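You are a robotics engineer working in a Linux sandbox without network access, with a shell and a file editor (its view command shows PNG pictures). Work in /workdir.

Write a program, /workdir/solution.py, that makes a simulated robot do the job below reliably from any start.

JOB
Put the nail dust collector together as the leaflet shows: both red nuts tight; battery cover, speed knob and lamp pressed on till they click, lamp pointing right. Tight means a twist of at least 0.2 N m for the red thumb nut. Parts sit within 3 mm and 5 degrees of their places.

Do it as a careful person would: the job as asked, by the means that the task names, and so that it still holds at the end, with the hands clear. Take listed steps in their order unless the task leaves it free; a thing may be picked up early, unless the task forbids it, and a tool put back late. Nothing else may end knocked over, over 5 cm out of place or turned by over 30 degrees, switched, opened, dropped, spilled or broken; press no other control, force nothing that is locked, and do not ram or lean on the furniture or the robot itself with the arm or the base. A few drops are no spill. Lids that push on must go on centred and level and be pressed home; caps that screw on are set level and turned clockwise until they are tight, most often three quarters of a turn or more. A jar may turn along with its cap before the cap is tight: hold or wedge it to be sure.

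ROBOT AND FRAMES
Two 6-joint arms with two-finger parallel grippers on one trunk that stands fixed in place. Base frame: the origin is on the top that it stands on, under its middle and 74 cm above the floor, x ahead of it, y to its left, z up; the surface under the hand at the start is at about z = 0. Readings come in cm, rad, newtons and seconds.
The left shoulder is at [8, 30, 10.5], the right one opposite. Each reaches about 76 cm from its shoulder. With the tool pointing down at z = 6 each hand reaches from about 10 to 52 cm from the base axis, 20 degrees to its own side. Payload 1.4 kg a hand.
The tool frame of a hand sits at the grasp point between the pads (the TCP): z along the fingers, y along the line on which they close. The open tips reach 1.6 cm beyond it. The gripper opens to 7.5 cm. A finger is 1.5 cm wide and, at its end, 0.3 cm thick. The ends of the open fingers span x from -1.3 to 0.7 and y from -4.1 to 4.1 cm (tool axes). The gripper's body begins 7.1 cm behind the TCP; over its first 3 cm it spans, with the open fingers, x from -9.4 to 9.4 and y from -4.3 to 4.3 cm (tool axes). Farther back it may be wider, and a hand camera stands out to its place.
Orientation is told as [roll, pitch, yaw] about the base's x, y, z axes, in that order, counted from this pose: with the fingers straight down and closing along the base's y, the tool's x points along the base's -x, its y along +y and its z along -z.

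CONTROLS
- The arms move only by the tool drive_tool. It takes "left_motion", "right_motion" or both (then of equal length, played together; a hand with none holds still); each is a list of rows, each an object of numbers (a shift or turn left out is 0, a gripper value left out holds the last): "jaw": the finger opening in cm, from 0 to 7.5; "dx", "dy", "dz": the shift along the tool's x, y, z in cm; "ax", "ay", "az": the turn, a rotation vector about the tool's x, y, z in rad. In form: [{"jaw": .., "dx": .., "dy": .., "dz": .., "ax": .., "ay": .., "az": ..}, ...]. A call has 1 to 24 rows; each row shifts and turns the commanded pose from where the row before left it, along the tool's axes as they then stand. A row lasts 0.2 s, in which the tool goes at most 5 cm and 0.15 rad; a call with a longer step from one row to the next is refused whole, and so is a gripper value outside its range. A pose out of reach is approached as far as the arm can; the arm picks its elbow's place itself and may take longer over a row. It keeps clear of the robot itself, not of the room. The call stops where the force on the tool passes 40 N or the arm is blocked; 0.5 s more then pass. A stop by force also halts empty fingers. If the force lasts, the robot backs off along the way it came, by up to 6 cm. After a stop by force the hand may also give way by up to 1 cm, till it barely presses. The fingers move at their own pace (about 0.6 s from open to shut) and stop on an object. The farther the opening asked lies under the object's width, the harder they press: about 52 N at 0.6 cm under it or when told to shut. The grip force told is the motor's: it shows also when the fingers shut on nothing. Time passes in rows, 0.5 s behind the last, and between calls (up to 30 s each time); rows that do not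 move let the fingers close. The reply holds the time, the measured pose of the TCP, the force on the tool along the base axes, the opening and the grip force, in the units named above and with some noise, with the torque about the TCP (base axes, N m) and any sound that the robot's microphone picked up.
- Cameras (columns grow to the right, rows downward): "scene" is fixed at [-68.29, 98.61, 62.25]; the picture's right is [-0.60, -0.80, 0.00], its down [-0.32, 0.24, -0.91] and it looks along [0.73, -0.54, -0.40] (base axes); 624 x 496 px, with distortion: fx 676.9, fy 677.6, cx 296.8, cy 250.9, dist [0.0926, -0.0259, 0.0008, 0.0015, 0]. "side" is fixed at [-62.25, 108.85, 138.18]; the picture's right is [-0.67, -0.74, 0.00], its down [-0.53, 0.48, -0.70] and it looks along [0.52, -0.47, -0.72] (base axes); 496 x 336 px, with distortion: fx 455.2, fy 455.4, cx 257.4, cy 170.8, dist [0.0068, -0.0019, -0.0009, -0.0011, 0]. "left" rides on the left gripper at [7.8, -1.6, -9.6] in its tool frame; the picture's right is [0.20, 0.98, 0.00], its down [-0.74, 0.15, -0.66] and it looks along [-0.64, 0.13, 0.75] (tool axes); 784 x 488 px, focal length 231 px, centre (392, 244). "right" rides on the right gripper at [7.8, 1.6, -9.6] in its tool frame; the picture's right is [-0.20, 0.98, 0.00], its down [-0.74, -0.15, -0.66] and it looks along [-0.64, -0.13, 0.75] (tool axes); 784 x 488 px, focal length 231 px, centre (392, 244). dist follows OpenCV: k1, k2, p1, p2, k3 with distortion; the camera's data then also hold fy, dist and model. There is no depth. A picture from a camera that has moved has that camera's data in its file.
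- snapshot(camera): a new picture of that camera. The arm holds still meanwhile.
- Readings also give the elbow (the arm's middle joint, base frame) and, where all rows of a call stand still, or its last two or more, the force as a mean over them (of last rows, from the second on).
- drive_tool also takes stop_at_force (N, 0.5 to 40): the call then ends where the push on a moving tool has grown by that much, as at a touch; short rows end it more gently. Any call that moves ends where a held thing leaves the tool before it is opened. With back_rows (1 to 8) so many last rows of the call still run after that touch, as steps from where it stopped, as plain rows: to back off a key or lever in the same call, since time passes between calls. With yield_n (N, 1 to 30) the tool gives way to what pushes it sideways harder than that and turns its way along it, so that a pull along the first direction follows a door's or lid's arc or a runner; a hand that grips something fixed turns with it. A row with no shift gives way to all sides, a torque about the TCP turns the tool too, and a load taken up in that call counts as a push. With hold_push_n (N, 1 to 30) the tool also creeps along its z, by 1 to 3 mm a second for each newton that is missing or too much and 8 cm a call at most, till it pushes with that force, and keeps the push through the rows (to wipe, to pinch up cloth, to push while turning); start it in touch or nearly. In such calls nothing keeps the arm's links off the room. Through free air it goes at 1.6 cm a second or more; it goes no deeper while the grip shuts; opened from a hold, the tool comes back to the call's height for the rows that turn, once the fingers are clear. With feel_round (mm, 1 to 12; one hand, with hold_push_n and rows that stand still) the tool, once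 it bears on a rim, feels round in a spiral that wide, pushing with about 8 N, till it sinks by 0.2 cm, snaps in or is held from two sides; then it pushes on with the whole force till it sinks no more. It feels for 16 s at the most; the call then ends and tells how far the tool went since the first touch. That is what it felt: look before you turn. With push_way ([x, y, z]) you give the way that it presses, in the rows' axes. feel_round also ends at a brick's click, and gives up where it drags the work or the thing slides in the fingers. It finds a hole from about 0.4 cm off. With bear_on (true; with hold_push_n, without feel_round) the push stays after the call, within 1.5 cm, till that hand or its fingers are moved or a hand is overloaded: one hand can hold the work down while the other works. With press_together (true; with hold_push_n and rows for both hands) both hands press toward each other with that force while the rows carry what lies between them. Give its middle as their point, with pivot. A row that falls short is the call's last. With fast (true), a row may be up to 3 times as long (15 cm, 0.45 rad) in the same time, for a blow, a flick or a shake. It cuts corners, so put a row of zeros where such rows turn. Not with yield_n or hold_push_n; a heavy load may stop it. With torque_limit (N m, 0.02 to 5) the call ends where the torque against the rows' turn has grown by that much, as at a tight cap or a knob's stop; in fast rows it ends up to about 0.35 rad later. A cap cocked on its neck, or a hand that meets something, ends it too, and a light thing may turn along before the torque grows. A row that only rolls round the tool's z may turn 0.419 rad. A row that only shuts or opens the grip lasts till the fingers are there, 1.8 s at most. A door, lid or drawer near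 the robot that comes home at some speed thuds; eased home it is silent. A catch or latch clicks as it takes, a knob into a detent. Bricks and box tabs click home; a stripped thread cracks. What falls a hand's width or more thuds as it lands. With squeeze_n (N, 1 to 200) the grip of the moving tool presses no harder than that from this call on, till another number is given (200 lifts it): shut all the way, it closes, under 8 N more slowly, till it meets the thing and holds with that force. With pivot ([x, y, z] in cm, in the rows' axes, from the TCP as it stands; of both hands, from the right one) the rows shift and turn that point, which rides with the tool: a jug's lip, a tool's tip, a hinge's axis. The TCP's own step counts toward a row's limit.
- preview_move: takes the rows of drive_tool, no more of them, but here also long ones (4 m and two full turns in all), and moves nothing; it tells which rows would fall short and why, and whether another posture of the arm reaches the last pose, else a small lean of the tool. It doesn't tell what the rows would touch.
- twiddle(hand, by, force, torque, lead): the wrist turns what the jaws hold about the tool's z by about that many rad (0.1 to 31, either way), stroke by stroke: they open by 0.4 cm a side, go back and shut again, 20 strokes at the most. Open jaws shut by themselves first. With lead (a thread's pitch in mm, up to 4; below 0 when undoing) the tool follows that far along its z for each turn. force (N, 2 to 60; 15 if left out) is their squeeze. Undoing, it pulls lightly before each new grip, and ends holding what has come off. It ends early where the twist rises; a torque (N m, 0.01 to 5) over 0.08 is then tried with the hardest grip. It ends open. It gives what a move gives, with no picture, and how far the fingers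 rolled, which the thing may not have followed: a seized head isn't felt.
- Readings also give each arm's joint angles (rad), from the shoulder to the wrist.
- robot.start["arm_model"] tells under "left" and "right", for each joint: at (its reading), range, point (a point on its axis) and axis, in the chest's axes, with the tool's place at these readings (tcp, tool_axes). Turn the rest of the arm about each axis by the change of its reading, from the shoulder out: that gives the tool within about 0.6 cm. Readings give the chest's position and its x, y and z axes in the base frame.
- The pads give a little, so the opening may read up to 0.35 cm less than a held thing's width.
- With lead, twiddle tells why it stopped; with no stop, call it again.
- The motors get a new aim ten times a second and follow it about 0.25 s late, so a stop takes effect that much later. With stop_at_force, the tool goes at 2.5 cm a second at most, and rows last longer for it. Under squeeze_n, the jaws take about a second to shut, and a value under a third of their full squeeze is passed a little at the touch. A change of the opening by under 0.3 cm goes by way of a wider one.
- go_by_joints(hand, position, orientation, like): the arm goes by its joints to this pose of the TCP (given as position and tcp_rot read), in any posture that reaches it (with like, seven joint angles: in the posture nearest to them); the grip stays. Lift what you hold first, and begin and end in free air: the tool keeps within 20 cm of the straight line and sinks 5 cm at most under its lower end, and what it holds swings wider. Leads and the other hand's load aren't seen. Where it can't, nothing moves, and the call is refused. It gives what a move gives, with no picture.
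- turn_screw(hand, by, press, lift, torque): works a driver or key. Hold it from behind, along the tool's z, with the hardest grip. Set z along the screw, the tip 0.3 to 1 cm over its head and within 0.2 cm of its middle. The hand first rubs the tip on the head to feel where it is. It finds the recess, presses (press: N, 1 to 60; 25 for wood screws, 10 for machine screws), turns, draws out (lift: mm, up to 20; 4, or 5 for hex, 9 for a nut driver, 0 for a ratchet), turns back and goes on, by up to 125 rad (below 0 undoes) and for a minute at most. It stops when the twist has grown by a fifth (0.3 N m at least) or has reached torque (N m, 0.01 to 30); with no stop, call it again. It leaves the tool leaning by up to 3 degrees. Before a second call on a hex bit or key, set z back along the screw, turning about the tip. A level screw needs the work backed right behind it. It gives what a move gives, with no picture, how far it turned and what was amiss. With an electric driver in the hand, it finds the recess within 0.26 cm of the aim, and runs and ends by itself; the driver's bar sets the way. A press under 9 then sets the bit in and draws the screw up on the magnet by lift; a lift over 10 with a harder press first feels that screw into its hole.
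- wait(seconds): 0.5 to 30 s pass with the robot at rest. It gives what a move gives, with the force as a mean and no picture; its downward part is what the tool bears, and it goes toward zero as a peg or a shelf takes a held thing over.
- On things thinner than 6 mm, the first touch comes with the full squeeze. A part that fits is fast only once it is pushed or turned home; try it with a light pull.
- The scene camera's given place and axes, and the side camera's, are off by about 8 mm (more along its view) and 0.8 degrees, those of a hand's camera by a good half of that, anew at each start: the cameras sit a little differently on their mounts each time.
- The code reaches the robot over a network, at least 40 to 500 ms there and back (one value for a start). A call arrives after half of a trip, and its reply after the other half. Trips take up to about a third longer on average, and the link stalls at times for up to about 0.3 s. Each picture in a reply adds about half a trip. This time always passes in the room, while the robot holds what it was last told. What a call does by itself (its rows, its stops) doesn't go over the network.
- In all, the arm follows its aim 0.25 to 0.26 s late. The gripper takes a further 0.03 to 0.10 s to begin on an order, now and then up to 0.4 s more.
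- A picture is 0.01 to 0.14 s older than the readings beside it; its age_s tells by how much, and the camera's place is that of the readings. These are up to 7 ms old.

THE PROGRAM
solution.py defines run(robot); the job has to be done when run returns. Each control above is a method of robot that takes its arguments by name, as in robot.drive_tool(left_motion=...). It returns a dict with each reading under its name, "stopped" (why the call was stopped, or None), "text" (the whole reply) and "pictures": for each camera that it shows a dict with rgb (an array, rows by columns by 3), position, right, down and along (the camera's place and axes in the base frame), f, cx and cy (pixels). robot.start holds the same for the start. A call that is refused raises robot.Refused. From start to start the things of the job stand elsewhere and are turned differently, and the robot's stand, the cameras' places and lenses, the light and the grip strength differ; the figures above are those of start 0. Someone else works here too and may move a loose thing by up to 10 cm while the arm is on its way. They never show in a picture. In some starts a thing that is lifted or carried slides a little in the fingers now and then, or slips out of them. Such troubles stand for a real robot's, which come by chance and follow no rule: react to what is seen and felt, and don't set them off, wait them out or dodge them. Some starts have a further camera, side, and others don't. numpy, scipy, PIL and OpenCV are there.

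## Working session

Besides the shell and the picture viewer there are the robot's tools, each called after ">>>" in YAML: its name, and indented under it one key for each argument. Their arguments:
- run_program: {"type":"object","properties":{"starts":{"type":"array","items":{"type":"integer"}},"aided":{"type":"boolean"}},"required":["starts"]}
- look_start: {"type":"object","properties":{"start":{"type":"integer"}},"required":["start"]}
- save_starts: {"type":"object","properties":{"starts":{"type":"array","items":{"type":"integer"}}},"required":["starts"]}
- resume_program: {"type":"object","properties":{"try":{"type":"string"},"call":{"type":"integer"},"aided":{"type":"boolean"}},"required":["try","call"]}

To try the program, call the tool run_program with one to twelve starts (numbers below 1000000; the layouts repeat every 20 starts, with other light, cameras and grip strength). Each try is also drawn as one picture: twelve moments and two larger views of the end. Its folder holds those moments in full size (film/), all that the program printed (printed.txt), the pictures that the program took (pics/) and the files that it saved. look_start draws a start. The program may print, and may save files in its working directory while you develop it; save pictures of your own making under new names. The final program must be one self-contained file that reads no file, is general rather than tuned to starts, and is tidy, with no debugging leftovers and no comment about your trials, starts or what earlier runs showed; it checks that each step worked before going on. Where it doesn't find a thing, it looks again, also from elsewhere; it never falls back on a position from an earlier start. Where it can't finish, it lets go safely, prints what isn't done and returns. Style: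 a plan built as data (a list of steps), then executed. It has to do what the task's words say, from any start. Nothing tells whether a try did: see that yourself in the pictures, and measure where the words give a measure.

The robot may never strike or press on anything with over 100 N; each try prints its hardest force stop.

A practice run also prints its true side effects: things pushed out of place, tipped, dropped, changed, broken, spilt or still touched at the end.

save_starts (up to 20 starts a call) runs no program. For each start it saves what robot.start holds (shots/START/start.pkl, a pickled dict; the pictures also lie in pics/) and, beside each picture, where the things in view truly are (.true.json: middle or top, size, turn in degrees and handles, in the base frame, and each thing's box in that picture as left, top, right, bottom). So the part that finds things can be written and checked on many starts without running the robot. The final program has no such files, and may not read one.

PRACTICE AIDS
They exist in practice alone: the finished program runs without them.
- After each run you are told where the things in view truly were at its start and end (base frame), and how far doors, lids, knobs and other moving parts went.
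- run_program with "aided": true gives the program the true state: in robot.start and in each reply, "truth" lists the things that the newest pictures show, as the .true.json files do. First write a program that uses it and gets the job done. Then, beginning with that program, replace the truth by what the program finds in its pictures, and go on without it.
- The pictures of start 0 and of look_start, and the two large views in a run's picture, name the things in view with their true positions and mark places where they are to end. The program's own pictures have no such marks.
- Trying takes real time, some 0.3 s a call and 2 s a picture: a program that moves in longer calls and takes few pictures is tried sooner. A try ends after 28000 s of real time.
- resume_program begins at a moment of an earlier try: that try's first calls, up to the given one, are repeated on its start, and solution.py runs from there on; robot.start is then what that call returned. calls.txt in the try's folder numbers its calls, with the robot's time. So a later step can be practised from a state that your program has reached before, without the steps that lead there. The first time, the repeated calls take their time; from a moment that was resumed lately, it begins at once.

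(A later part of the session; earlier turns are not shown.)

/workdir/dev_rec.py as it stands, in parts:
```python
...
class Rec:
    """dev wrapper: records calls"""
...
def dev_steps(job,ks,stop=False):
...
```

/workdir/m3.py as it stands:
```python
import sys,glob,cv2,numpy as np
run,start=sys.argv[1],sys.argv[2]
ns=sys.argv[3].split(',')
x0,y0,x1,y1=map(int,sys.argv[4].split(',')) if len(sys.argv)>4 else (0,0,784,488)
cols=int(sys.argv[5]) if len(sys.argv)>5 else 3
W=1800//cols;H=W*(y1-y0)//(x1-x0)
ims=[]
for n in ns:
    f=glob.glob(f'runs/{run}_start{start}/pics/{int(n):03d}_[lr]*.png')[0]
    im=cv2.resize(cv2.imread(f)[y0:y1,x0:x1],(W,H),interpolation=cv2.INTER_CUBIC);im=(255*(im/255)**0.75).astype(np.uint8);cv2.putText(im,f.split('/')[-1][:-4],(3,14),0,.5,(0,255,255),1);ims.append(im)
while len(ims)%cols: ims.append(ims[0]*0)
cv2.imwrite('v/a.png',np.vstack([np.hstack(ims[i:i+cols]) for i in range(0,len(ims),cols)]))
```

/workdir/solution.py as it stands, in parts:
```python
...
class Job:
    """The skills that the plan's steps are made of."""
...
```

View /workdir/v/a.png

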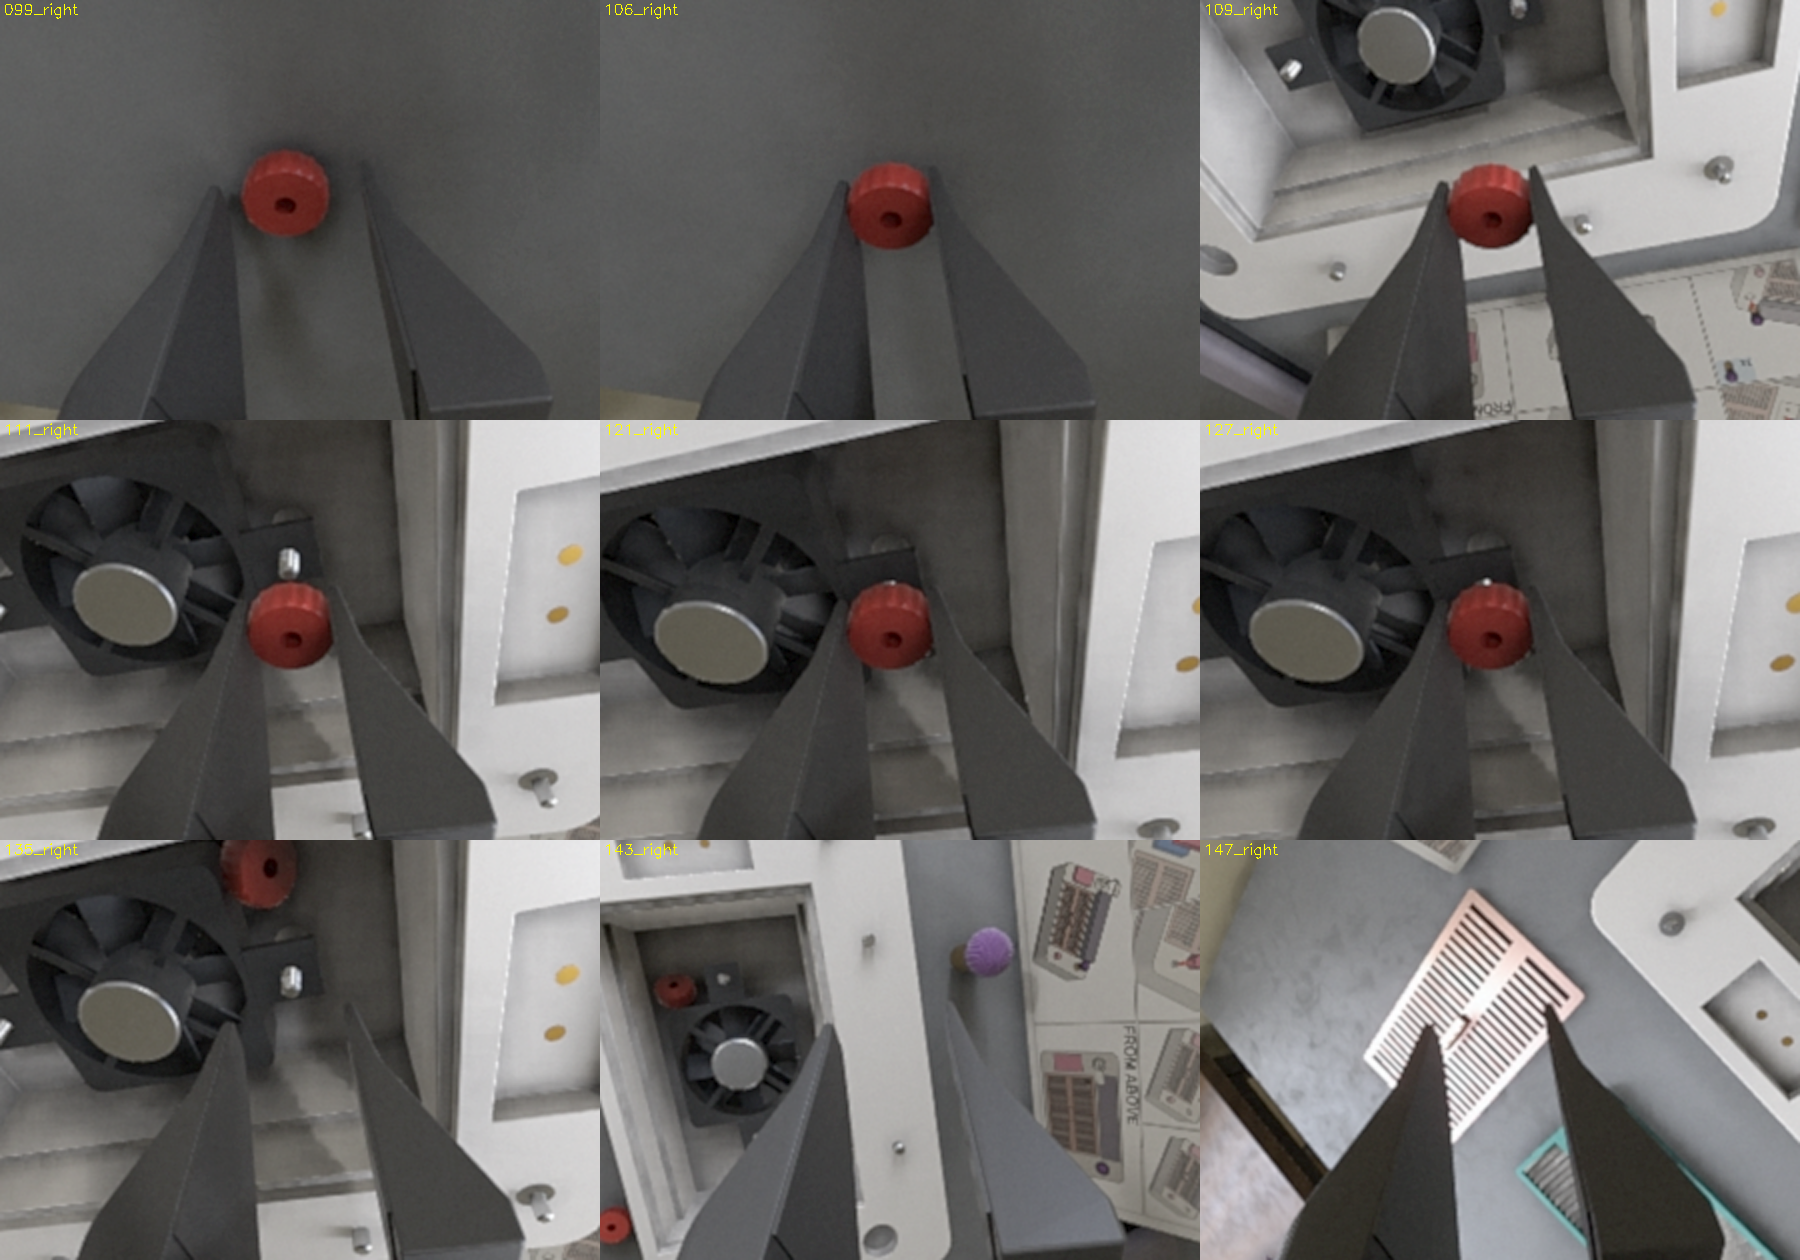

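```bash
cd /workdir && ls runs/046_start150/pics/*.png | sed 's/.*\///' | tr '\n' ' ' | cut -c400-1100; echo; grep -n "STUD\|FLOOR\|def nut_shape" src/c_shapes.py; sed -n '/def nut_shape/,/^$/p;/def fan_shape/,/^$/p' src/c_shapes.py; cat dev_rec.py x14.py p.sh
```

```text
t.png 053_right.png 055_right.png 058_right.png 065_right.png 067_right.png 070_right.png 080_right.png 087_right.png 093_right.png 099_right.png 105_right.png 111_right.png 117_right.png 123_right.png 130_right.png 134_right.png 136_right.png 138_right.png 142_right.png 145_right.png 147_right.png 154_right.png 159_right.png 164_left.png 166_left.png 171_right.png 173_right.png 178_left.png 180_left.png 182_left.png 185_left.png 187_left.png 190_right.png 192_right.png 194_right.png 197_right.png 199_right.png 201_right.png 203_right.png 205_right.png 209_right.png 214_left.png 216_left.png 218_left.png 220_left.png 224_right.png 226_right.png 228_right.png 230_right.png 232_right.png 235_ri

133:STUDS = ((-5.94, -2.475), (5.94, -2.475))
139:FLOOR, BOSS_TOP, STUD_TOP, LEDGE, BAY_FLOOR, REBATE = 0.9, 3.02, 4.58, 5.2, 7.52, 7.93
153:    pins += [(at, 0.7, FLOOR, BOSS_TOP) for at in STUDS] + [(at, 0.26, BOSS_TOP, STUD_TOP) for at in STUDS]
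200:def nut_shape():
def fan_shape():
    shape = Shape().body(box(4.37, 4.37, 0, 2.41, 0.62)).loop(ring(4.12, 4.12, 4.12, 2.41), 0.3)
    shape.body(lathe((1.8, 2.41), (1.8, 3.91)), foot=0)
    for side in (-1, 1):
        shape.body(box(1.5, 1.17, 2.03, 2.41, at=(side * 5.53, 0)))
        shape.loop(ring(0.36, 0.36, 0.36, 2.41, (side * 5.94, 0)), 0.5)
    return shape.paint("black", (-3.6, 3.6), (-3.6, 3.6), 2.45).paint("black", (-5, 5), (0,), 2.45)

def nut_shape():
    shape = Shape().body(lathe((1.28, 0.57), (1.21, 1.6)), foot=1).body(lathe((0.8, 0), (0.8, 0.6)), 0.5)
    return shape.loop(ring(0.32, 0.32, 0.32, 1.6), 0.5).paint("red", (-0.5, 0.5), (-0.5, 0.5), 1.2)



import pickle as _pk, time as _tm, traceback as _tb, os as _os, sys as _sys, types as _ty
cv2.setNumThreads(1)
np.set_printoptions(precision=2,suppress=True,linewidth=220,floatmode='fixed',sign=' ')
_U=np.array([1,1,1,DEG,DEG,DEG])
class _P(_pk.Pickler):
    def persistent_id(s,o):
        if isinstance(o,Rec): return 'robot'
        if isinstance(o,(type,_ty.FunctionType)) and o.__module__==Rec.__module__ and globals().get(o.__name__) is o: return o.__name__
class _L(_pk.Unpickler):
    def persistent_load(s,k): return s.robot if k=='robot' else globals()[k]
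def save_state(job,name):
    with open(name+'.pkl','wb') as f: _P(f).dump(job)
    print('STATE',name,'call',job.driver.robot.n)
def load_state(path,robot):
    l=_L(open(path,'rb'));l.robot=robot;job=l.load()
    for t in job.scene.things: t.__dict__.setdefault('found',t.local is not None);t.__dict__.setdefault('seated',t.carrier is job.housing)
    job.__dict__.setdefault('pressed',set());job.driver.__dict__.setdefault('clicks',[])
    for a in job.arms: a.note(robot.start)
    if not robot.start.get('pictures') or len(robot.start['pictures'])<2: robot.start=dict(robot.start,pictures=_pk.load(open('/workdir/shots/0/start.pkl','rb'))['pictures'])
    for p in make_parts():
        q=job.parts[p.name];q.__dict__={**p.__dict__,**{k:v for k,v in q.__dict__.items() if k in('local','carrier','grip','seated','found')}}
    for a in job.arms: a.__dict__.setdefault('parked',posture(SIDES[a.hand]*.9,22,27,.2,0,0))
    job.housing.shape=housing_shape();job.planner.__dict__.setdefault('footholds',[-36,42])
    for a in job.arms: a.__dict__.setdefault('blocked',np.zeros((0,6)))
    return job
class Rec:
    """dev wrapper: records calls"""
    def __init__(s,robot): s._r=robot; s.start=robot.start; s.Refused=robot.Refused; s.n=0; s.truth=None; s.f=open('log.pkl','wb'); _pk.dump(s.start,s.f)
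    def __getattr__(s,name):
        if name.startswith('_'): raise AttributeError(name)
        def f(**k):
            s.n+=1
            try: o=getattr(s._r,name)(**k)
            except s.Refused as e: _pk.dump((name,k,str(e)),s.f); print('REFUSED',e); raise
            _pk.dump((name,k,o if s.n<42 else {a:b for a,b in o.items() if a!='pictures'}),s.f);s.f.flush();s.truth=o.get('truth') or s.truth
            if name!='snapshot':
                h=k.get('hand') or ('left' if 'left_motion' in k else 'right')
                std=('_position:','_tcp_rot:','_force:','_ft_torque:','_finger_gap:','_joint angles:','_elbow:','chest ','joints allow')
                extra=[l for l in o['text'].split('\n') if not l.startswith('t:') and not any(x in l for x in std)]
                print(f"  #{s.n} t{o['t']} {h[0]}",np.array(o[h+'_position']),'F',o[h+'_force'],o[h+'_ft_torque'],'g',o[h+'_finger_gap'],o[h+'_gripper_force'],{a:b for a,b in k.items() if 'motion' not in a} or '',o['stopped'] or '',extra or '')
            return o
        return f
_look=Job.look
def _dev_look(s,arm,*a,**k):
    before={t:t.pose for t in s.scene.known()}
    pic=s.driver.picture
    keep=[]
    s.driver.picture=lambda arm:(keep.append(pic(arm)),keep[-1])[1]
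    err=None
    try: r=_look(s,arm,*a,**k)
    except Trouble as e: err=e
    finally: del s.driver.picture
    n=s.driver.robot.n;v=keep[-1]
    print(f' look #{n}','nudge',v.nudge/_U,'|'.join(f" {t.name.split()[-1]} {x.match:.2f}/{x.tint:.2f}/{x.length:.0f}"+(str(to_twist(inv(before[t])@t.pose)/_U) if t in before and t.local is not None and (t.carrier is arm or norm((before[t]-t.pose)[:3,3])>.05) else '') for t,x in s.scene.last.items() if x))
    with open('looks.pkl','ab') as f: _pk.dump(dict(n=n,f=v.focal,balls=v.balls,hand=arm.hand,camera=v.camera,tool=v.tool,joints=v.joints,play=v.play,gap=arm.gap,poses={t.name:t.pose for t in s.scene.known()},held=[t.name for t in s.scene.known() if t.carrier is arm],jpg=cv2.imencode('.png',v.rgb[:,:,::-1])[1],truth=s.driver.robot.truth),f)
    if err: raise err
    return r
Job.look=_dev_look
def true_rel(job,name):
    T=job.driver.robot.truth or []
    print('  TRUE',[(t['name'],t['centre'],t['yaw'],t['tilt'],t['foot_top_z'],{k:v for k,v in t.items() if k not in('name','centre','yaw','tilt','foot_top_z','size','box')} or '') for t in T if name.split()[-1] in t['name'] or 'housing' in t['name']])
def off(job,part):
    rel=inv(job.housing.pose@part.seat)@part.pose@part.twins
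    tw=to_twist(rel);return tw[norm(tw[:,3:]).argmin()]
def true_off(job,part):
    T=job.driver.robot.truth or []
    key={'battery':'battery pack'}.get(part.name,part.name.split()[-1])
    H=[t for t in T if 'housing' in t['name']];P=[t for t in T if key in t['name']]
    if not P or part.local is None or not hasattr(part,'seat'): return ''
    p=min(P,key=lambda t:norm(np.array(t['centre'])-part.pose[:3,3]))
    if not H: return f"{p['centre']} tilt {p['tilt']}"
    h=H[0];d=turn(Z,-h['yaw']*DEG)[:2,:2]@(np.array(p['centre'])-h['centre'])[:2]-part.seat[:2,3]-[1.66*(key=='lamp'),0]
    return f"T{d} z{p['foot_top_z'][0]-part.seat[2,3]:.2f} yaw{wrap(p['yaw']-h['yaw'],360):.0f} tilt{p['tilt']}"
def DEV(job,part,*a): print('   >',part.name,*a,true_off(job,part))
def dev_steps(job,ks,stop=False):
    res=[]
    for k in ks:
        print('=== STEP',k,describe(PLAN[k]),'cpu',round(_tm.process_time()));save_state(job,f's{k}')
        try: ok=perform(job,PLAN[k])
        except Exception as e: _tb.print_exc(file=_sys.stdout);ok=False
        if not ok:
            res.append(describe(PLAN[k]));print('=== FAILED',k);save_state(job,f'fail{k}')
            if stop: break
            try: job.recover(None);job.withdraw()
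            except Exception as e: _tb.print_exc(file=_sys.stdout);break
    save_state(job,'end');print(' '*1500);print('FAILED' if res else 'ALL OK',res)

def wrap(angle, period=2 * np.pi):
    return (angle + period / 2) % period - period / 2

def run(robot):
    R=Rec(robot);job=Job(R)
    dev_steps(job,range(len(PLAN)))
#!/bin/bash
# p.sh run start
cat /workdir/runs/$(printf %03d $1)_start$2/printed.txt | sed -E "s/'(left|right)_mean[^']*'(, )?//g; s/'stops so far[^']*'(, )?//; s/'head pan[^']*'(, )?//; s/\[\]//; s/ +/ /g" | cut -c1-${W:-260}
```

```bash
cd /workdir && python m3.py 046 150 123,130,142,145,147,154,159,171,173 242,130,542,340 3
```

```text
(no output)
```

View /workdir/v/a.png

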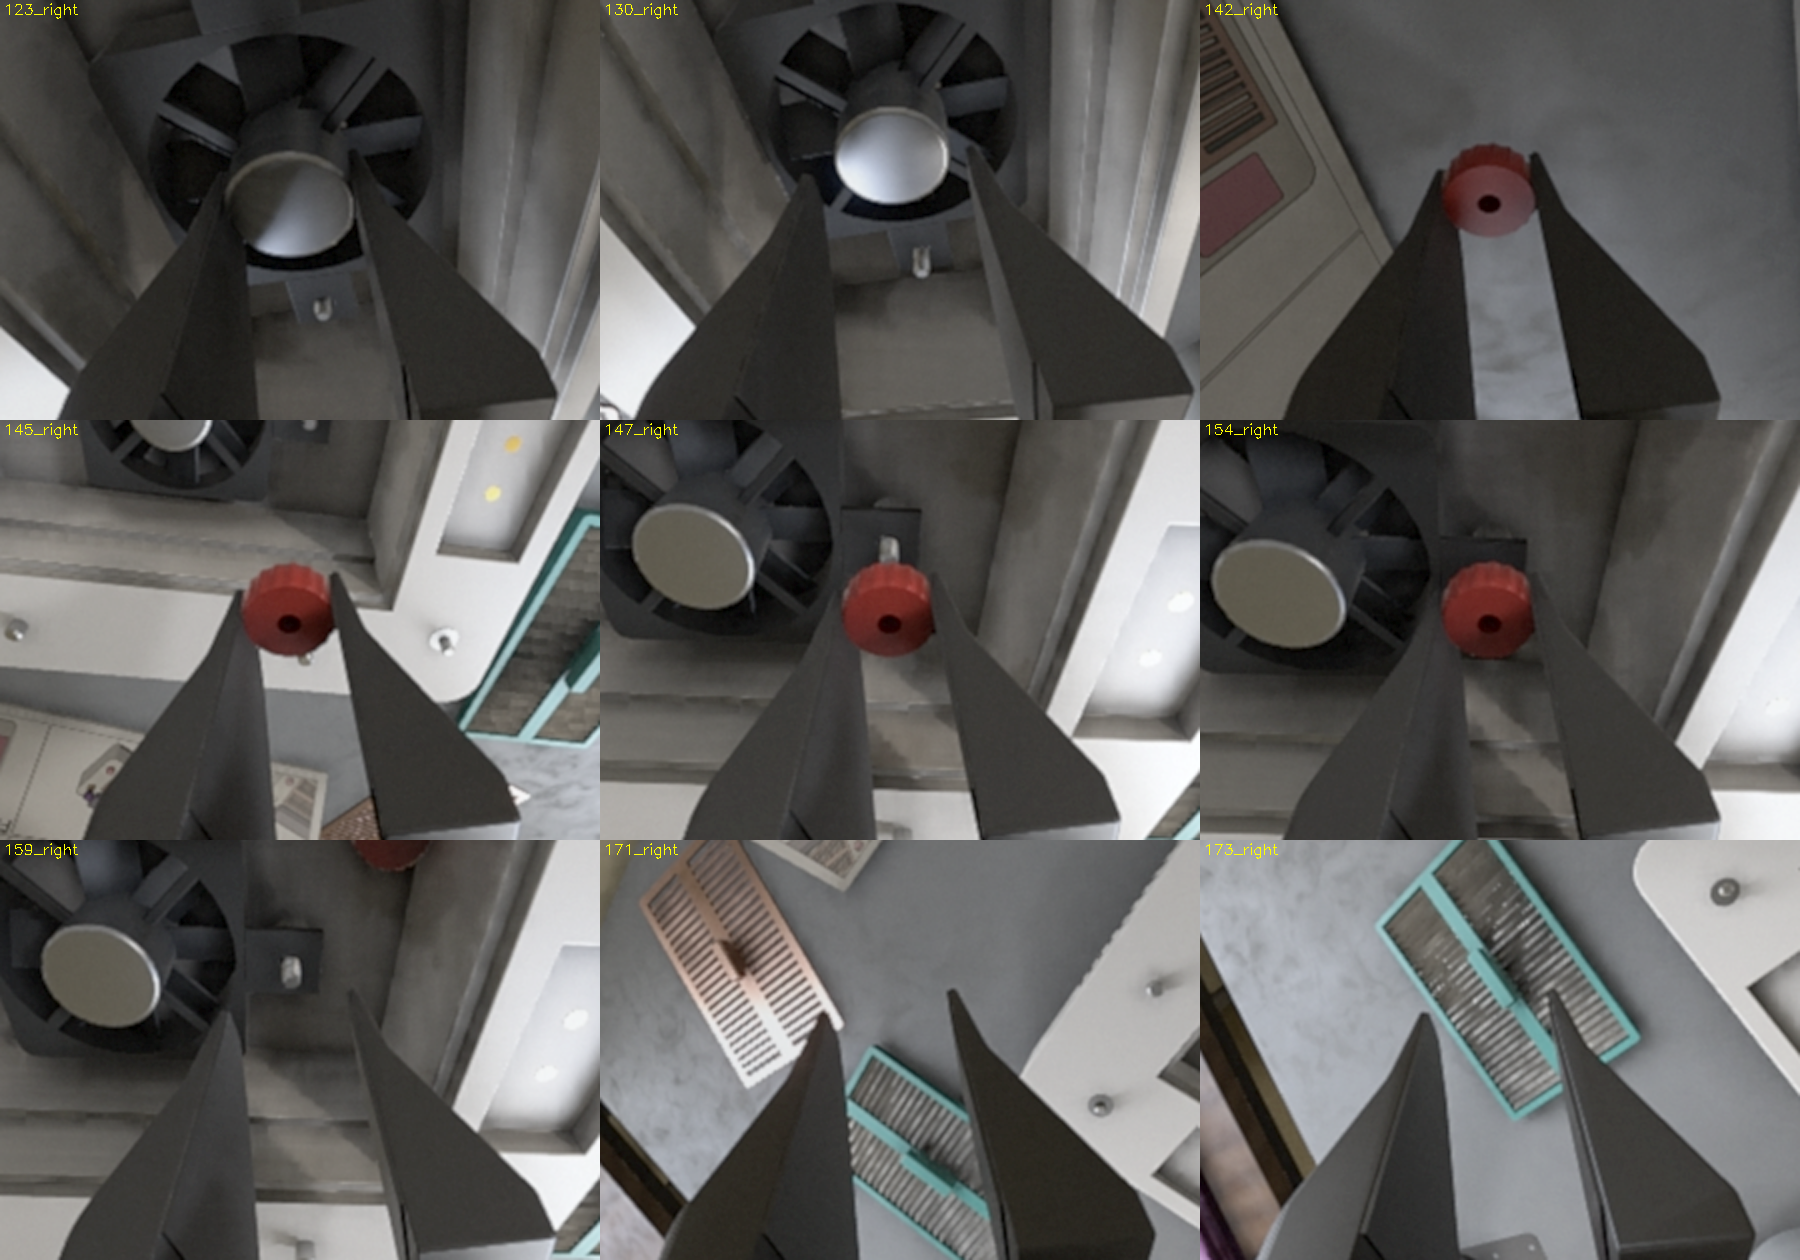

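```bash
cd /workdir && cat > x18.py <<'E'

def run(robot):
    R=Rec(robot);job=Job(R)
    global ATTEMPTS
    ATTEMPTS=2
    dev_steps(job,[0,1,2,4],stop=True)
E
cat src/*.py dev_rec.py x18.py > solution.py; for d in runs/041_start*; do grep -E "> (first|second) nut ins" $d/printed.txt | awk -v d=$d '{k=$2; if(k!=p && p!="")print d, n, last; if(k!=p)n=0; n++; p=k; last=$0} END{print d,n,last}' | sed -E 's/ +/ /g;s/runs.//'; done
```

```text
041_start127 7 > first nut ins [ 0.04 0.06 0.63 0.04] [-0.01 0.04] [-0.22 0.02 0.00] 0.12 True T[-0.12 0.07] z0.60 yaw112 tilt0
041_start127 8 > second nut ins [ 0.06 0.09 0.54 -0.01] [ 0.01 0.04] [-0.15 0.03 0.21] 0.32 True T[ 0.10 -0.02] z0.60 yaw100 tilt0
041_start128 8 > first nut ins [ 0.05 0.11 0.52 -0.14] [ 0.01 0.04] [ 0.30 -0.33 -0.04] 0.28 True T[-0.05 -0.01] z0.60 yaw21 tilt0
041_start128 6 > second nut ins [ 0.05 0.10 0.51 0.41] [ 0.01 0.04] [-0.10 0.02 0.29] 0.08 True T[ 0.10 -0.05] z0.60 yaw151 tilt0
041_start131 10 > first nut ins [ 0.15 0.10 0.44 -0.03] [ 0.14 0.07] [ 0.23 0.25 -0.19] 0.1 True T[-0.06 -0.06] z0.60 yaw-60 tilt0
041_start131 5 > second nut ins [-0.05 0.13 0.41 0.12] [-0.03 0.03] [ 0.11 -0.04 0.03] 0.1 True T[ 0.01 -0.12] z0.60 yaw11 tilt0
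041_start132 6 > first nut ins [ 0.05 0.03 0.67 0.18] [ 0.01 -0.04] [ 0.01 -0.11 0.48] 0.0 True T[-0.09 0.00] z0.60 yaw-62 tilt0
041_start132 7 > second nut ins [-0.06 0.08 0.38 0.08] [-0.04 0.01] [ 0.23 -0.03 0.21] 0.05 True T[ 0.08 -0.02] z0.60 yaw5 tilt0
041_start133 9 > first nut ins [ 0.05 0.07 0.59 0.11] [-0.01 0.04] [ 0.08 -0.10 0.12] 0.01 True T[-0.06 -0.02] z0.60 yaw-15 tilt0
041_start133 7 > second nut ins [-0.05 0.06 0.54 0.34] [-0.01 0.04] [-0.09 0.01 0.42] 0.22 True T[ 0.06 -0.13] z0.60 yaw-32 tilt0
041_start135 6 > first nut ins [ 0.12 -0.02 0.50 0.11] [ 0.04 0.00] [-0.14 0.13 -0.01] 0.28 True T[-0.07 -0.09] z0.60 yaw104 tilt0
041_start135 6 > second nut ins [-0.03 -0.06 0.59 0.02] [ 0.00 -0.04] [ 0.01 0.14 -0.24] 0.03 True T[ 0.14 0.05] z0.60 yaw-1 tilt0
041_start137 9 > first nut ins [-0.01 -0.02 0.61 0.09] [-0.01 0.00] [-0.11 0.26 -0.32] 0.02 True T[-0.12 -0.02] z0.60 yaw65 tilt0
041_start137 8 > second nut ins [-0.02 0.00 0.63 -0.43] [-0.04 -0.00] [ 0.22 0.07 0.58] 0.18 True T[ 0.08 -0.02] z0.60 yaw-111 tilt0
041_start138 26 > first nut ins [ 0.14 -0.07 0.43 -0.03] [ 0.20 -0.21] [ 0.19 -0.00 -0.08] 0.1 True T[-0.07 -0.03] z0.60 yaw-91 tilt0
041_start138 6 > second nut ins [-0.02 -0.04 0.57 0.09] [ 0.00 -0.04] [ 0.07 -0.02 -0.06] 0.1 True T[ 0.08 -0.02] z0.60 yaw-49 tilt0
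041_start139 6 > first nut ins [-0.05 -0.09 0.42 -0.01] [-0.01 -0.04] [ 0.02 0.21 0.20] 0.08 True T[-0.12 -0.03] z0.60 yaw70 tilt0
041_start139 8 > second nut ins [-0.13 -0.12 0.46 -0.12] [-0.03 -0.03] [-0.11 0.17 -0.10] 0.32 True T[ 0.10 0.08] z0.60 yaw17 tilt0
041_start141 7 > first nut ins [ 0.02 0.19 0.39 0.05] [ 0.00 0.04] [ 0.01 -0.24 -0.01] 0.17 True T[-0.06 -0.11] z0.60 yaw61 tilt0
041_start141 9 > second nut ins [ 0.07 0.19 0.37 0.00] [ 0.05 0.12] [ 0.25 -0.39 -0.59] 0.21 True T[ 0.10 -0.05] z0.60 yaw151 tilt0
041_start143 9 > first nut ins [ 0.13 -0.06 0.44 -0.24] [ 0.12 -0.01] [ 0.16 -0.22 0.06] 0.07 True T[-0.10 -0.05] z0.60 yaw131 tilt0
041_start143 15 > second nut ins [-0.19 0.11 0.45 0.02] [-0.15 0.10] [-0.17 0.07 -0.00] 0.1 True T[ 0.05 -0.01] z0.60 yaw136 tilt0
041_start144 9 > first nut ins [ 0.14 0.01 0.48 -0.38] [ 0.04 -0.01] [ 0.05 -0.03 -0.45] 0.22 True T[-0.05 -0.01] z0.60 yaw89 tilt0
041_start144 8 > second nut ins [ 0.03 -0.00 0.61 -0.02] [ 0.01 -0.04] [ 0.02 -0.12 -0.69] 0.2 True T[-0.00 -0.05] z0.60 yaw-50 tilt0
```

>>> run_program:
  starts: [150,153,157]
  aided: true

```text
start 150: the program ran to its end; ended at 261 s after 141 calls; force stops 0; side effects: none; picture: runs/047_start150/film.png
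truly, at the start (base frame, cm): dust collector housing middle [26.4, -17.9, 4.8], turned -76.0 degrees; fan unit middle [22.1, -44.1, 2.0], turned 178.0 degrees; pleated filter middle [31.1, 12.6, 1.3], turned -168.0 degrees; metal grille middle [57.5, 13.1, 0.9], turned 165.0 degrees; battery pack middle [21.6, -67.6, 1.2], turned 177.0 degrees; dust brush middle [52.3, -65.6, 3.4], turned -10.0 degrees; wrist rest middle [57.0, -55.0, 1.7], turned -17.0 degrees; red thumb nut middle [31.4, -55.0, 0.8], turned 51.0 degrees; red thumb nut middle [47.9, -25.7, 0.8], turned -137.0 degrees; battery cover middle [39.5, -59.5, 0.9], turned -62.0 degrees; speed knob middle [7.4, -47.6, 0.9], turned -156.0 degrees; clip-on lamp middle [24.4, -58.2, 4.9], turned 88.0 degrees; sealed red polish bottle middle [-17.4, -72.3, 3.6], turned -180.0 degrees; sealed teal polish bottle middle [-17.4, -79.3, 3.6], turned -169.0 degrees
truly, at the end (base frame, cm): dust collector housing middle [26.4, -17.9, 4.8], turned -76.0 degrees; fan unit middle [24.0, -18.6, 2.9], turned -76.0 degrees; pleated filter middle [31.1, 12.6, 1.3], turned -168.0 degrees; metal grille middle [57.5, 13.1, 0.9], turned 165.0 degrees; battery pack middle [21.6, -67.6, 1.2], turned 177.0 degrees; dust brush middle [52.3, -65.6, 3.4], turned -10.0 degrees; wrist rest middle [57.0, -55.0, 1.7], turned -17.0 degrees; red thumb nut middle [31.4, -55.0, 0.8], turned 51.0 degrees; red thumb nut middle [17.5, -11.2, 1.6], turned 60.0 degrees; battery cover middle [39.5, -59.5, 0.9], turned -62.0 degrees; speed knob middle [7.4, -47.6, 0.9], turned -156.0 degrees; clip-on lamp middle [24.4, -58.2, 4.9], turned 88.0 degrees; folded purple t-shirt middle [26.6, 72.3, 0.9], turned -91.0 degrees
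04 -0.19  0.16 -0.01]  housing 0.72/0.82/1947| filter 0.82/0.88/508| grille 0.84/0.58/403| fan 0.65/0.81/978
  #136 t253.1 r [ 24.59   2.09  20.30] F [-0.1, -0.4, -1.2] [0.0, -0.01, 0.03] g 3.42 0.0   
 look #137 nudge [ 0.12 -0.01  0.01  0.14  0.13 -0.10]  housing 0.90/0.79/1221| filter 0.83/0.79/1288| grille 0.81/0.52/249
  #138 t257.0 r [ 15.27  10.41  25.73] F [-0.2, 0.8, 1.2] [-0.04, -0.03, 0.01] g 3.42 0.0   
 look #139 nudge [ 0.08 -0.00 -0.00  0.30  0.11  0.06]  housing 0.81/0.68/862| filter 0.81/0.92/649| grille 0.85/0.94/62| fan 0.67/0.72/108
  #140 t261.3 r [ 12.36   6.55  20.16] F [1.1, 2.2, 2.5] [-0.04, 0.04, 0.0] g 3.42 0.1   
 look #141 nudge [ 0.13 -0.01  0.05 -0.03  0.37 -0.13]  housing 0.87/0.65/1192| filter 0.80/0.76/1196| grille 0.76/0.58/482
   > first nut FOUND [ 0.14] [ 17.66 -11.34   0.00] False T[-2.71 -4.54] z-2.50 yaw136 tilt0
place first nut: the first nut is nowhere to be seen
=== FAILED 2
STATE fail2 call 141
STATE end call 141
                                                                                                                                                                                                                                                                                                                                                                                                                                                                                                                                                                                                                                                                                                                                                                                                                                                                                                                                                                                                                                                                                                                                                                                                                                                                                                                                                                                                                                                                                    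                                                                        
FAILED ['place first nut']

start 153: the program ran to its end; ended at 318 s after 135 calls; force stops 1, the hardest at 40 N; side effects: none; picture: runs/047_start153/film.png
truly, at the start (base frame, cm): dust collector housing middle [31.0, -20.6, 4.8], turned -90.0 degrees; fan unit middle [13.0, -49.0, 2.0], turned 95.0 degrees; pleated filter middle [20.7, 11.5, 1.3], turned 4.0 degrees; metal grille middle [43.9, 13.1, 0.9], turned -86.0 degrees; battery pack middle [8.4, -63.6, 1.2], turned 29.0 degrees; dust brush middle [47.7, -15.4, 3.4], turned 55.0 degrees; wrist rest middle [55.6, -49.1, 1.7], turned 17.0 degrees; red thumb nut middle [28.8, -61.9, 0.8], turned -180.0 degrees; red thumb nut middle [16.4, -31.8, 0.8], turned -141.0 degrees; battery cover middle [36.2, -47.6, 0.9], turned -154.0 degrees; speed knob middle [21.8, -44.1, 0.9], turned -17.0 degrees; clip-on lamp middle [53.6, -60.2, 4.9], turned 74.0 degrees; sealed red polish bottle middle [-17.4, -72.3, 3.6], turned -180.0 degrees; sealed teal polish bottle middle [-17.4, -79.3, 3.6], turned -169.0 degrees; sealed white polish bottle middle [-17.4, -86.3, 2.9], turned -158.0 degrees; sealed pink polish bottle middle [-23.6, -72.3, 3.6], turned 158.0 degrees
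truly, at the end (base frame, cm): dust collector housing middle [31.0, -20.6, 4.8], turned -90.0 degrees; fan unit middle [28.6, -20.6, 2.9], turned -90.0 degrees; pleated filter middle [20.7, 11.5, 1.3], turned 4.0 degrees; metal grille middle [43.9, 13.1, 0.9], turned -86.0 degrees; battery pack middle [8.4, -63.6, 1.2], turned 29.0 degrees; dust brush middle [47.7, -15.4, 3.4], turned 55.0 degrees; wrist rest middle [55.6, -49.1, 1.7], turned 17.0 degrees; red thumb nut middle [28.5, -14.6, 4.7], turned -105.0 degrees; red thumb nut middle [18.3, -31.2, 0.8], turned -163.0 degrees; battery cover middle [36.2, -47.6, 0.9], turned -154.0 degrees; speed knob middle [21.7, -44.3, 0.9], turned -23.0 degrees; clip-on lamp middle [53.6, -60.2, 4.9], turned 74.0 degrees; folded purple t-shirt middle [26.6, 72.3, 0.9], turned -91.0 degrees
g 4.3 0.0   ['left_mean force: [0.49, 0.09, 0.3]', 'right_mean force: [0.2, -0.2, -0.03]', 'stops so far: 1, the hardest at 40 N']
 look #132 nudge [ 0.01 -0.00 -0.07  0.08  0.01  0.16]  housing 0.91/0.99/983| cover 0.79/0.95/272| rest 0.88/0.89/548| knob 0.68/0.48/66| nut 0.83/0.97/313| lamp 0.79/0.81/235
  #133 t310.5 r [ 14.05 -42.99   7.37] F [-1.1, 0.7, -0.5] [0.04, -0.02, 0.05] g 4.3 0.1   ['stops so far: 1, the hardest at 40 N']
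  #134 t315.9 r [ 16.59 -35.40   4.17] F [0.6, -0.9, 1.1] [0.04, 0.12, 0.02] g 4.3 0.0   ['stops so far: 1, the hardest at 40 N']
  #135 t317.8 r [ 17.41 -32.49   4.53] F [-0.3, -0.2, 0.7] [-0.05, 0.01, 0.03] g 4.3 0.1   ["right hand out of reach, approached as far as the arm can: row 6 (row 6: the arm would meet the robot's body; short by 0.3 cm and 0.035 rad)", 'stops so far: 1, the hardest at 40 N']
place second nut: the right arm was held up (the robot goes no farther)
=== FAILED 4
STATE fail4 call 135
STATE end call 135
                                                                                                                                                                                                                                                                                                                                                                                                                                                                                                                                                                                                                                                                                                                                                                                                                                                                                                                                                                                                                                                                                                                                                                                                                                                                                                                                                                                                                                                                                                                                                            
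FAILED ['place second nut']

start 157: the program ran to its end; ended at 249 s after 145 calls; force stops 0; side effects: none; picture: runs/047_start157/film.png
truly, at the start (base frame, cm): dust collector housing middle [35.4, 20.4, 4.8], turned 80.0 degrees; fan unit middle [13.1, -7.0, 2.0], turned 90.0 degrees; pleated filter middle [9.0, 53.2, 1.3], turned -54.0 degrees; metal grille middle [43.8, 56.7, 0.9], turned -81.0 degrees; battery pack middle [28.3, -28.0, 1.2], turned 151.0 degrees; dust brush middle [59.7, -4.4, 3.4], turned 57.0 degrees; wrist rest middle [49.3, -11.5, 1.7], turned -90.0 degrees; red thumb nut middle [11.3, -19.4, 0.8], turned 66.0 degrees; red thumb nut middle [19.7, 22.6, 0.8], turned -176.0 degrees; battery cover middle [39.3, -19.5, 0.9], turned -15.0 degrees; speed knob middle [33.7, -5.9, 0.9], turned 171.0 degrees; clip-on lamp middle [53.9, -28.3, 4.9], turned -82.0 degrees; dust collector leaflet middle [61.5, 21.8, 13.3], turned -90.0 degrees
truly, at the end (base frame, cm): dust collector housing middle [35.4, 20.4, 4.8], turned 80.0 degrees; fan unit middle [37.8, 19.9, 2.9], turned 80.0 degrees; pleated filter middle [9.0, 53.2, 1.3], turned -54.0 degrees; metal grille middle [43.8, 56.7, 0.9], turned -81.0 degrees; battery pack middle [28.3, -28.0, 1.2], turned 151.0 degrees; dust brush middle [59.7, -4.4, 3.4], turned 57.0 degrees; wrist rest middle [49.3, -11.5, 1.7], turned -90.0 degrees; red thumb nut middle [36.9, 14.0, 4.7], turned 145.0 degrees; red thumb nut middle [38.9, 25.9, 4.7], turned -51.0 degrees; battery cover middle [39.3, -19.5, 0.9], turned -15.0 degrees; speed knob middle [33.7, -5.9, 0.9], turned 171.0 degrees; dust collector leaflet middle [61.5, 21.8, 13.3], turned -90.0 degrees
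5| grille 0.86/0.39/337| fan 0.71/0.51/1283| brush 0.92/0.31/104| nut 0.74/0.65/300| nut 0.76/0.50/147[ 0.02  0.03 -0.00  0.15 -0.36  0.02]
   > second nut ins [-0.01 -0.19  0.37  0.02] [-0.00 -0.04] [ 0.18  0.14  0.60] 0.22 True T[ 0.08 -0.02] z0.60 yaw-132 tilt0
  #142 t245.7 l [ 38.88  25.80   5.79] F [-1.9, 0.2, -1.7] [-0.11, 0.01, -0.01] g 2.41 59.4   
  #143 t246.8 l [ 38.93  25.83   5.78] F [-3.4, 1.4, -1.3] [0.03, -0.07, 0.04] g 3.43 0.0   ['left_mean force: [1.26, -0.14, 0.37]', 'right_mean force: [0.27, -0.27, 0.34]']
  #144 t248.2 l [ 38.86  25.79   7.85] F [-1.1, 1.2, -0.8] [-0.05, -0.01, -0.01] g 3.43 0.0   
 look #145 nudge [-0.02  0.04  0.04  0.09  0.13 -0.06]  housing 0.80/0.71/2693| grille 0.90/0.40/509| fan 0.71/0.59/1215| brush 0.86/0.37/110| rest 0.90/0.50/94| nut 0.76/0.63/262| nut 0.80/0.65/196[-0.05 -0.08  0.06  0.05 -0.55  0.00]
   > second nut JUDGE [ 0.03 -0.09  0.43  0.43 -0.36  0.00] 0.44 True T[ 0.08 -0.02] z0.60 yaw-131 tilt0
STATE end call 145
                                                                                                                                                                                                                                                                                                                                                                                                                                                                                                                                                                                                                                                                                                                                                                                                                                                                                                                                                                                                                                                                                                                                                                                                                                                                                                                                                                                                                                                                   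                                                                                         
ALL OK []
```

```bash
cd /workdir && W=250 bash p.sh 47 150 | sed -n '/STEP 2/,/not where/p' | grep -v "^ *$" | tail -42
```

```text
=== STEP 2 place first nut cpu 60
STATE s2 call 70
 > first nut PICK right 0 0 2.52 T[ 18.71 21.45] z-3.30 yaw-61 tilt0
 #71 t122.2 r [ 48.09 -24.26 14.44] F [-8.5, -2.2, -4.0] [0.01, -0.05, 0.02] g 4.46 0.0 
 #72 t123.5 r [ 48.13 -24.24 14.21] F [-0.5, 0.3, 0.6] [-0.05, -0.06, -0.01] g 4.32 0.0 
 look #73 nudge [ 0.04 0.06 -0.03 -0.14 0.07 0.08] housing 0.82/0.80/1954[ 0.02 0.05 -0.00 -0.00 -0.00 0.07]| grille 0.80/0.35/102| fan 0.77/0.96/933| nut 0.80/0.92/148
 #74 t126.0 r [ 48.45 -25.15 4.80] F [2.1, 1.1, 0.3] [-0.01, 0.04, -0.02] g 4.32 0.0 
 look #75 nudge [ 0.03 0.08 -0.07 0.11 -0.23 0.18] housing 0.73/0.61/1153| nut 0.72/0.41/203[-0.06 0.12 0.00 0.00 -0.00 0.00]
 #76 t127.7 r [ 48.53 -25.03 2.96] F [0.1, -0.6, 0.9] [-0.02, 0.03, -0.01] g 4.32 0.0 
 look #77 nudge [ 0.02 0.08 -0.10 0.19 -0.20 -0.03] housing 0.69/0.76/819| nut 0.75/0.27/221
 #78 t129.0 r [ 48.26 -24.90 2.07] F [-2.5, -0.7, 0.3] [0.05, 0.0, 0.03] g 4.32 0.1 
 #79 t129.8 r [ 48.23 -24.66 2.02] F [-2.3, -1.3, -0.1] [0.0, 0.05, 0.0] g 4.32 0.1 
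 #80 t130.8 r [ 48.24 -24.66 2.04] F [1.2, 0.9, 1.5] [0.03, 0.05, 0.03] g 2.43 50.9 {'squeeze_n': 200} 
 #81 t132.2 r [ 48.26 -24.84 3.73] F [0.3, 0.3, -1.1] [0.01, -0.04, 0.0] g 2.43 50.9 
 look #82 nudge [-0.01 0.05 -0.02 0.19 -0.13 0.06] housing 0.72/0.73/1038| nut 0.90/0.27/155[ 0.04 0.18 0.02 0.96 0.24 -0.09]
 #83 t136.5 r [ 24.22 -11.11 16.87] F [0.9, -0.8, -1.5] [-0.03, -0.06, 0.07] g 2.43 51.0 
 look #84 nudge [ 0.00 -0.08 0.12 -0.04 0.08 -0.09] housing 0.83/0.64/2634[-0.05 -0.06 -0.00 -0.00 0.00 0.08]| filter 0.90/0.61/1217| grille 0.73/0.42/46| fan 0.75/0.75/1058| rest 0.89/0.38/340| nut 0.88/0.41/154[ 0.09 -0.03 -0.12 -0.48 0.34 0.09]
 #85 t139.1 r [ 22.00 -10.85 8.28] F [0.7, 0.0, 1.2] [-0.01, 0.05, -0.01] g 2.43 50.8 
 look #86 nudge [-0.03 -0.07 0.06 -0.06 0.08 -0.27] housing 0.78/0.53/3696| filter 0.88/0.47/923| fan 0.69/0.44/1213| rest 0.86/0.25/187| nut 0.68/0.36/155[ 0.06 0.01 -0.02 -0.47 0.13 0.26]
 #87 t141.1 r [ 21.89 -10.89 7.80] F [1.1, 0.7, 0.3] [0.01, 0.05, 0.01] g 2.43 51.5 
 > first nut ins [ 0.11 0.16 2.08 0.04] [-0.01 0.04] [ 0.00 0.00 0.00] 0.1 False T[ 0.02 -0.17] z2.60 yaw-121 tilt0
 #88 t142.5 r [ 21.80 -10.85 7.44] F [1.8, 0.0, 0.6] [-0.02, 0.0, 0.0] g 2.43 50.9 
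 > first nut ins [ 0.06 0.09 1.72 0.14] [-0.01 0.04] [-0.06 -0.07 -0.02] 0.03 False T[ 0.02 -0.17] z2.20 yaw-121 tilt0
 #89 t143.4 r [ 21.78 -10.75 7.16] F [0.3, 1.3, 0.8] [0.01, 0.03, 0.01] g 2.43 50.8 
 > first nut ins [-0.02 0.11 1.43 -0.34] [-0.01 0.04] [-0.10 -0.10 -0.09] 0.05 False T[-0.10 -0.25] z1.90 yaw-122 tilt0
 #90 t144.3 r [ 21.70 -10.77 6.82] F [-0.7, -0.1, 1.3] [0.02, 0.01, 0.0] g 2.43 50.6 
 > first nut ins [-0.01 0.03 1.10 -0.23] [-0.01 0.04] [-0.10 -0.14 0.09] 0.05 False T[-0.00 -0.27] z1.60 yaw-122 tilt0
 #91 t145.1 r [ 21.78 -10.73 6.55] F [0.5, -0.7, 0.5] [-0.05, 0.04, -0.02] g 2.43 50.5 
 > first nut ins [-0.05 0.11 0.82 -0.03] [-0.01 0.04] [-0.10 -0.14 0.22] 0.05 False T[-0.10 -0.25] z1.30 yaw-122 tilt1
 #92 t146.4 r [ 21.75 -10.79 6.41] F [0.8, 1.3, 3.5] [-0.06, 0.02, -0.01] g 2.43 51.0 
 > first nut ins [ 0.01 0.07 0.68 -0.05] [-0.01 0.04] [-0.08 -0.18 0.24] 0.05 False T[-0.10 -0.25] z1.20 yaw-122 tilt1
 #93 t147.3 r [ 21.76 -10.79 6.40] F [0.7, 1.0, 5.2] [-0.08, -0.01, -0.02] g 2.43 51.0 
 look #94 nudge [-0.04 -0.12 0.05 -0.12 0.16 -0.26] housing 0.86/0.44/3715| filter 0.86/0.42/757| fan 0.67/0.31/1246| rest 0.82/0.17/96| nut 0.73/0.27/156[ 0.07 -0.01 -0.00 -0.55 0.14 0.02]
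 > first nut ins [ 0.08 0.11 0.67 -0.03] [-0.01 0.04] [-0.08 -0.18 0.24] 0.05 True T[-0.10 -0.25] z1.20 yaw-122 tilt1
 #95 t148.6 r [ 21.77 -10.84 6.43] F [-0.2, -0.5, 0.6] [0.02, 0.02, -0.01] g 2.43 51.6 
 #96 t149.7 r [ 21.77 -10.84 6.43] F [-0.1, -1.3, 1.1] [0.04, 0.06, 0.0] g 3.42 0.1 
 #97 t151.1 r [ 21.82 -10.93 8.47] F [-0.1, -0.3, -0.8] [0.03, -0.01, -0.01] g 3.42 0.0 
 look #98 nudge [-0.06 -0.07 0.09 -0.14 -0.02 -0.08] housing 0.87/0.49/3592| filter 0.87/0.46/916| fan 0.72/0.39/1186| rest 0.83/0.25/207| nut 0.21/0.01/204
place first nut: the first nut is not where it should be
```

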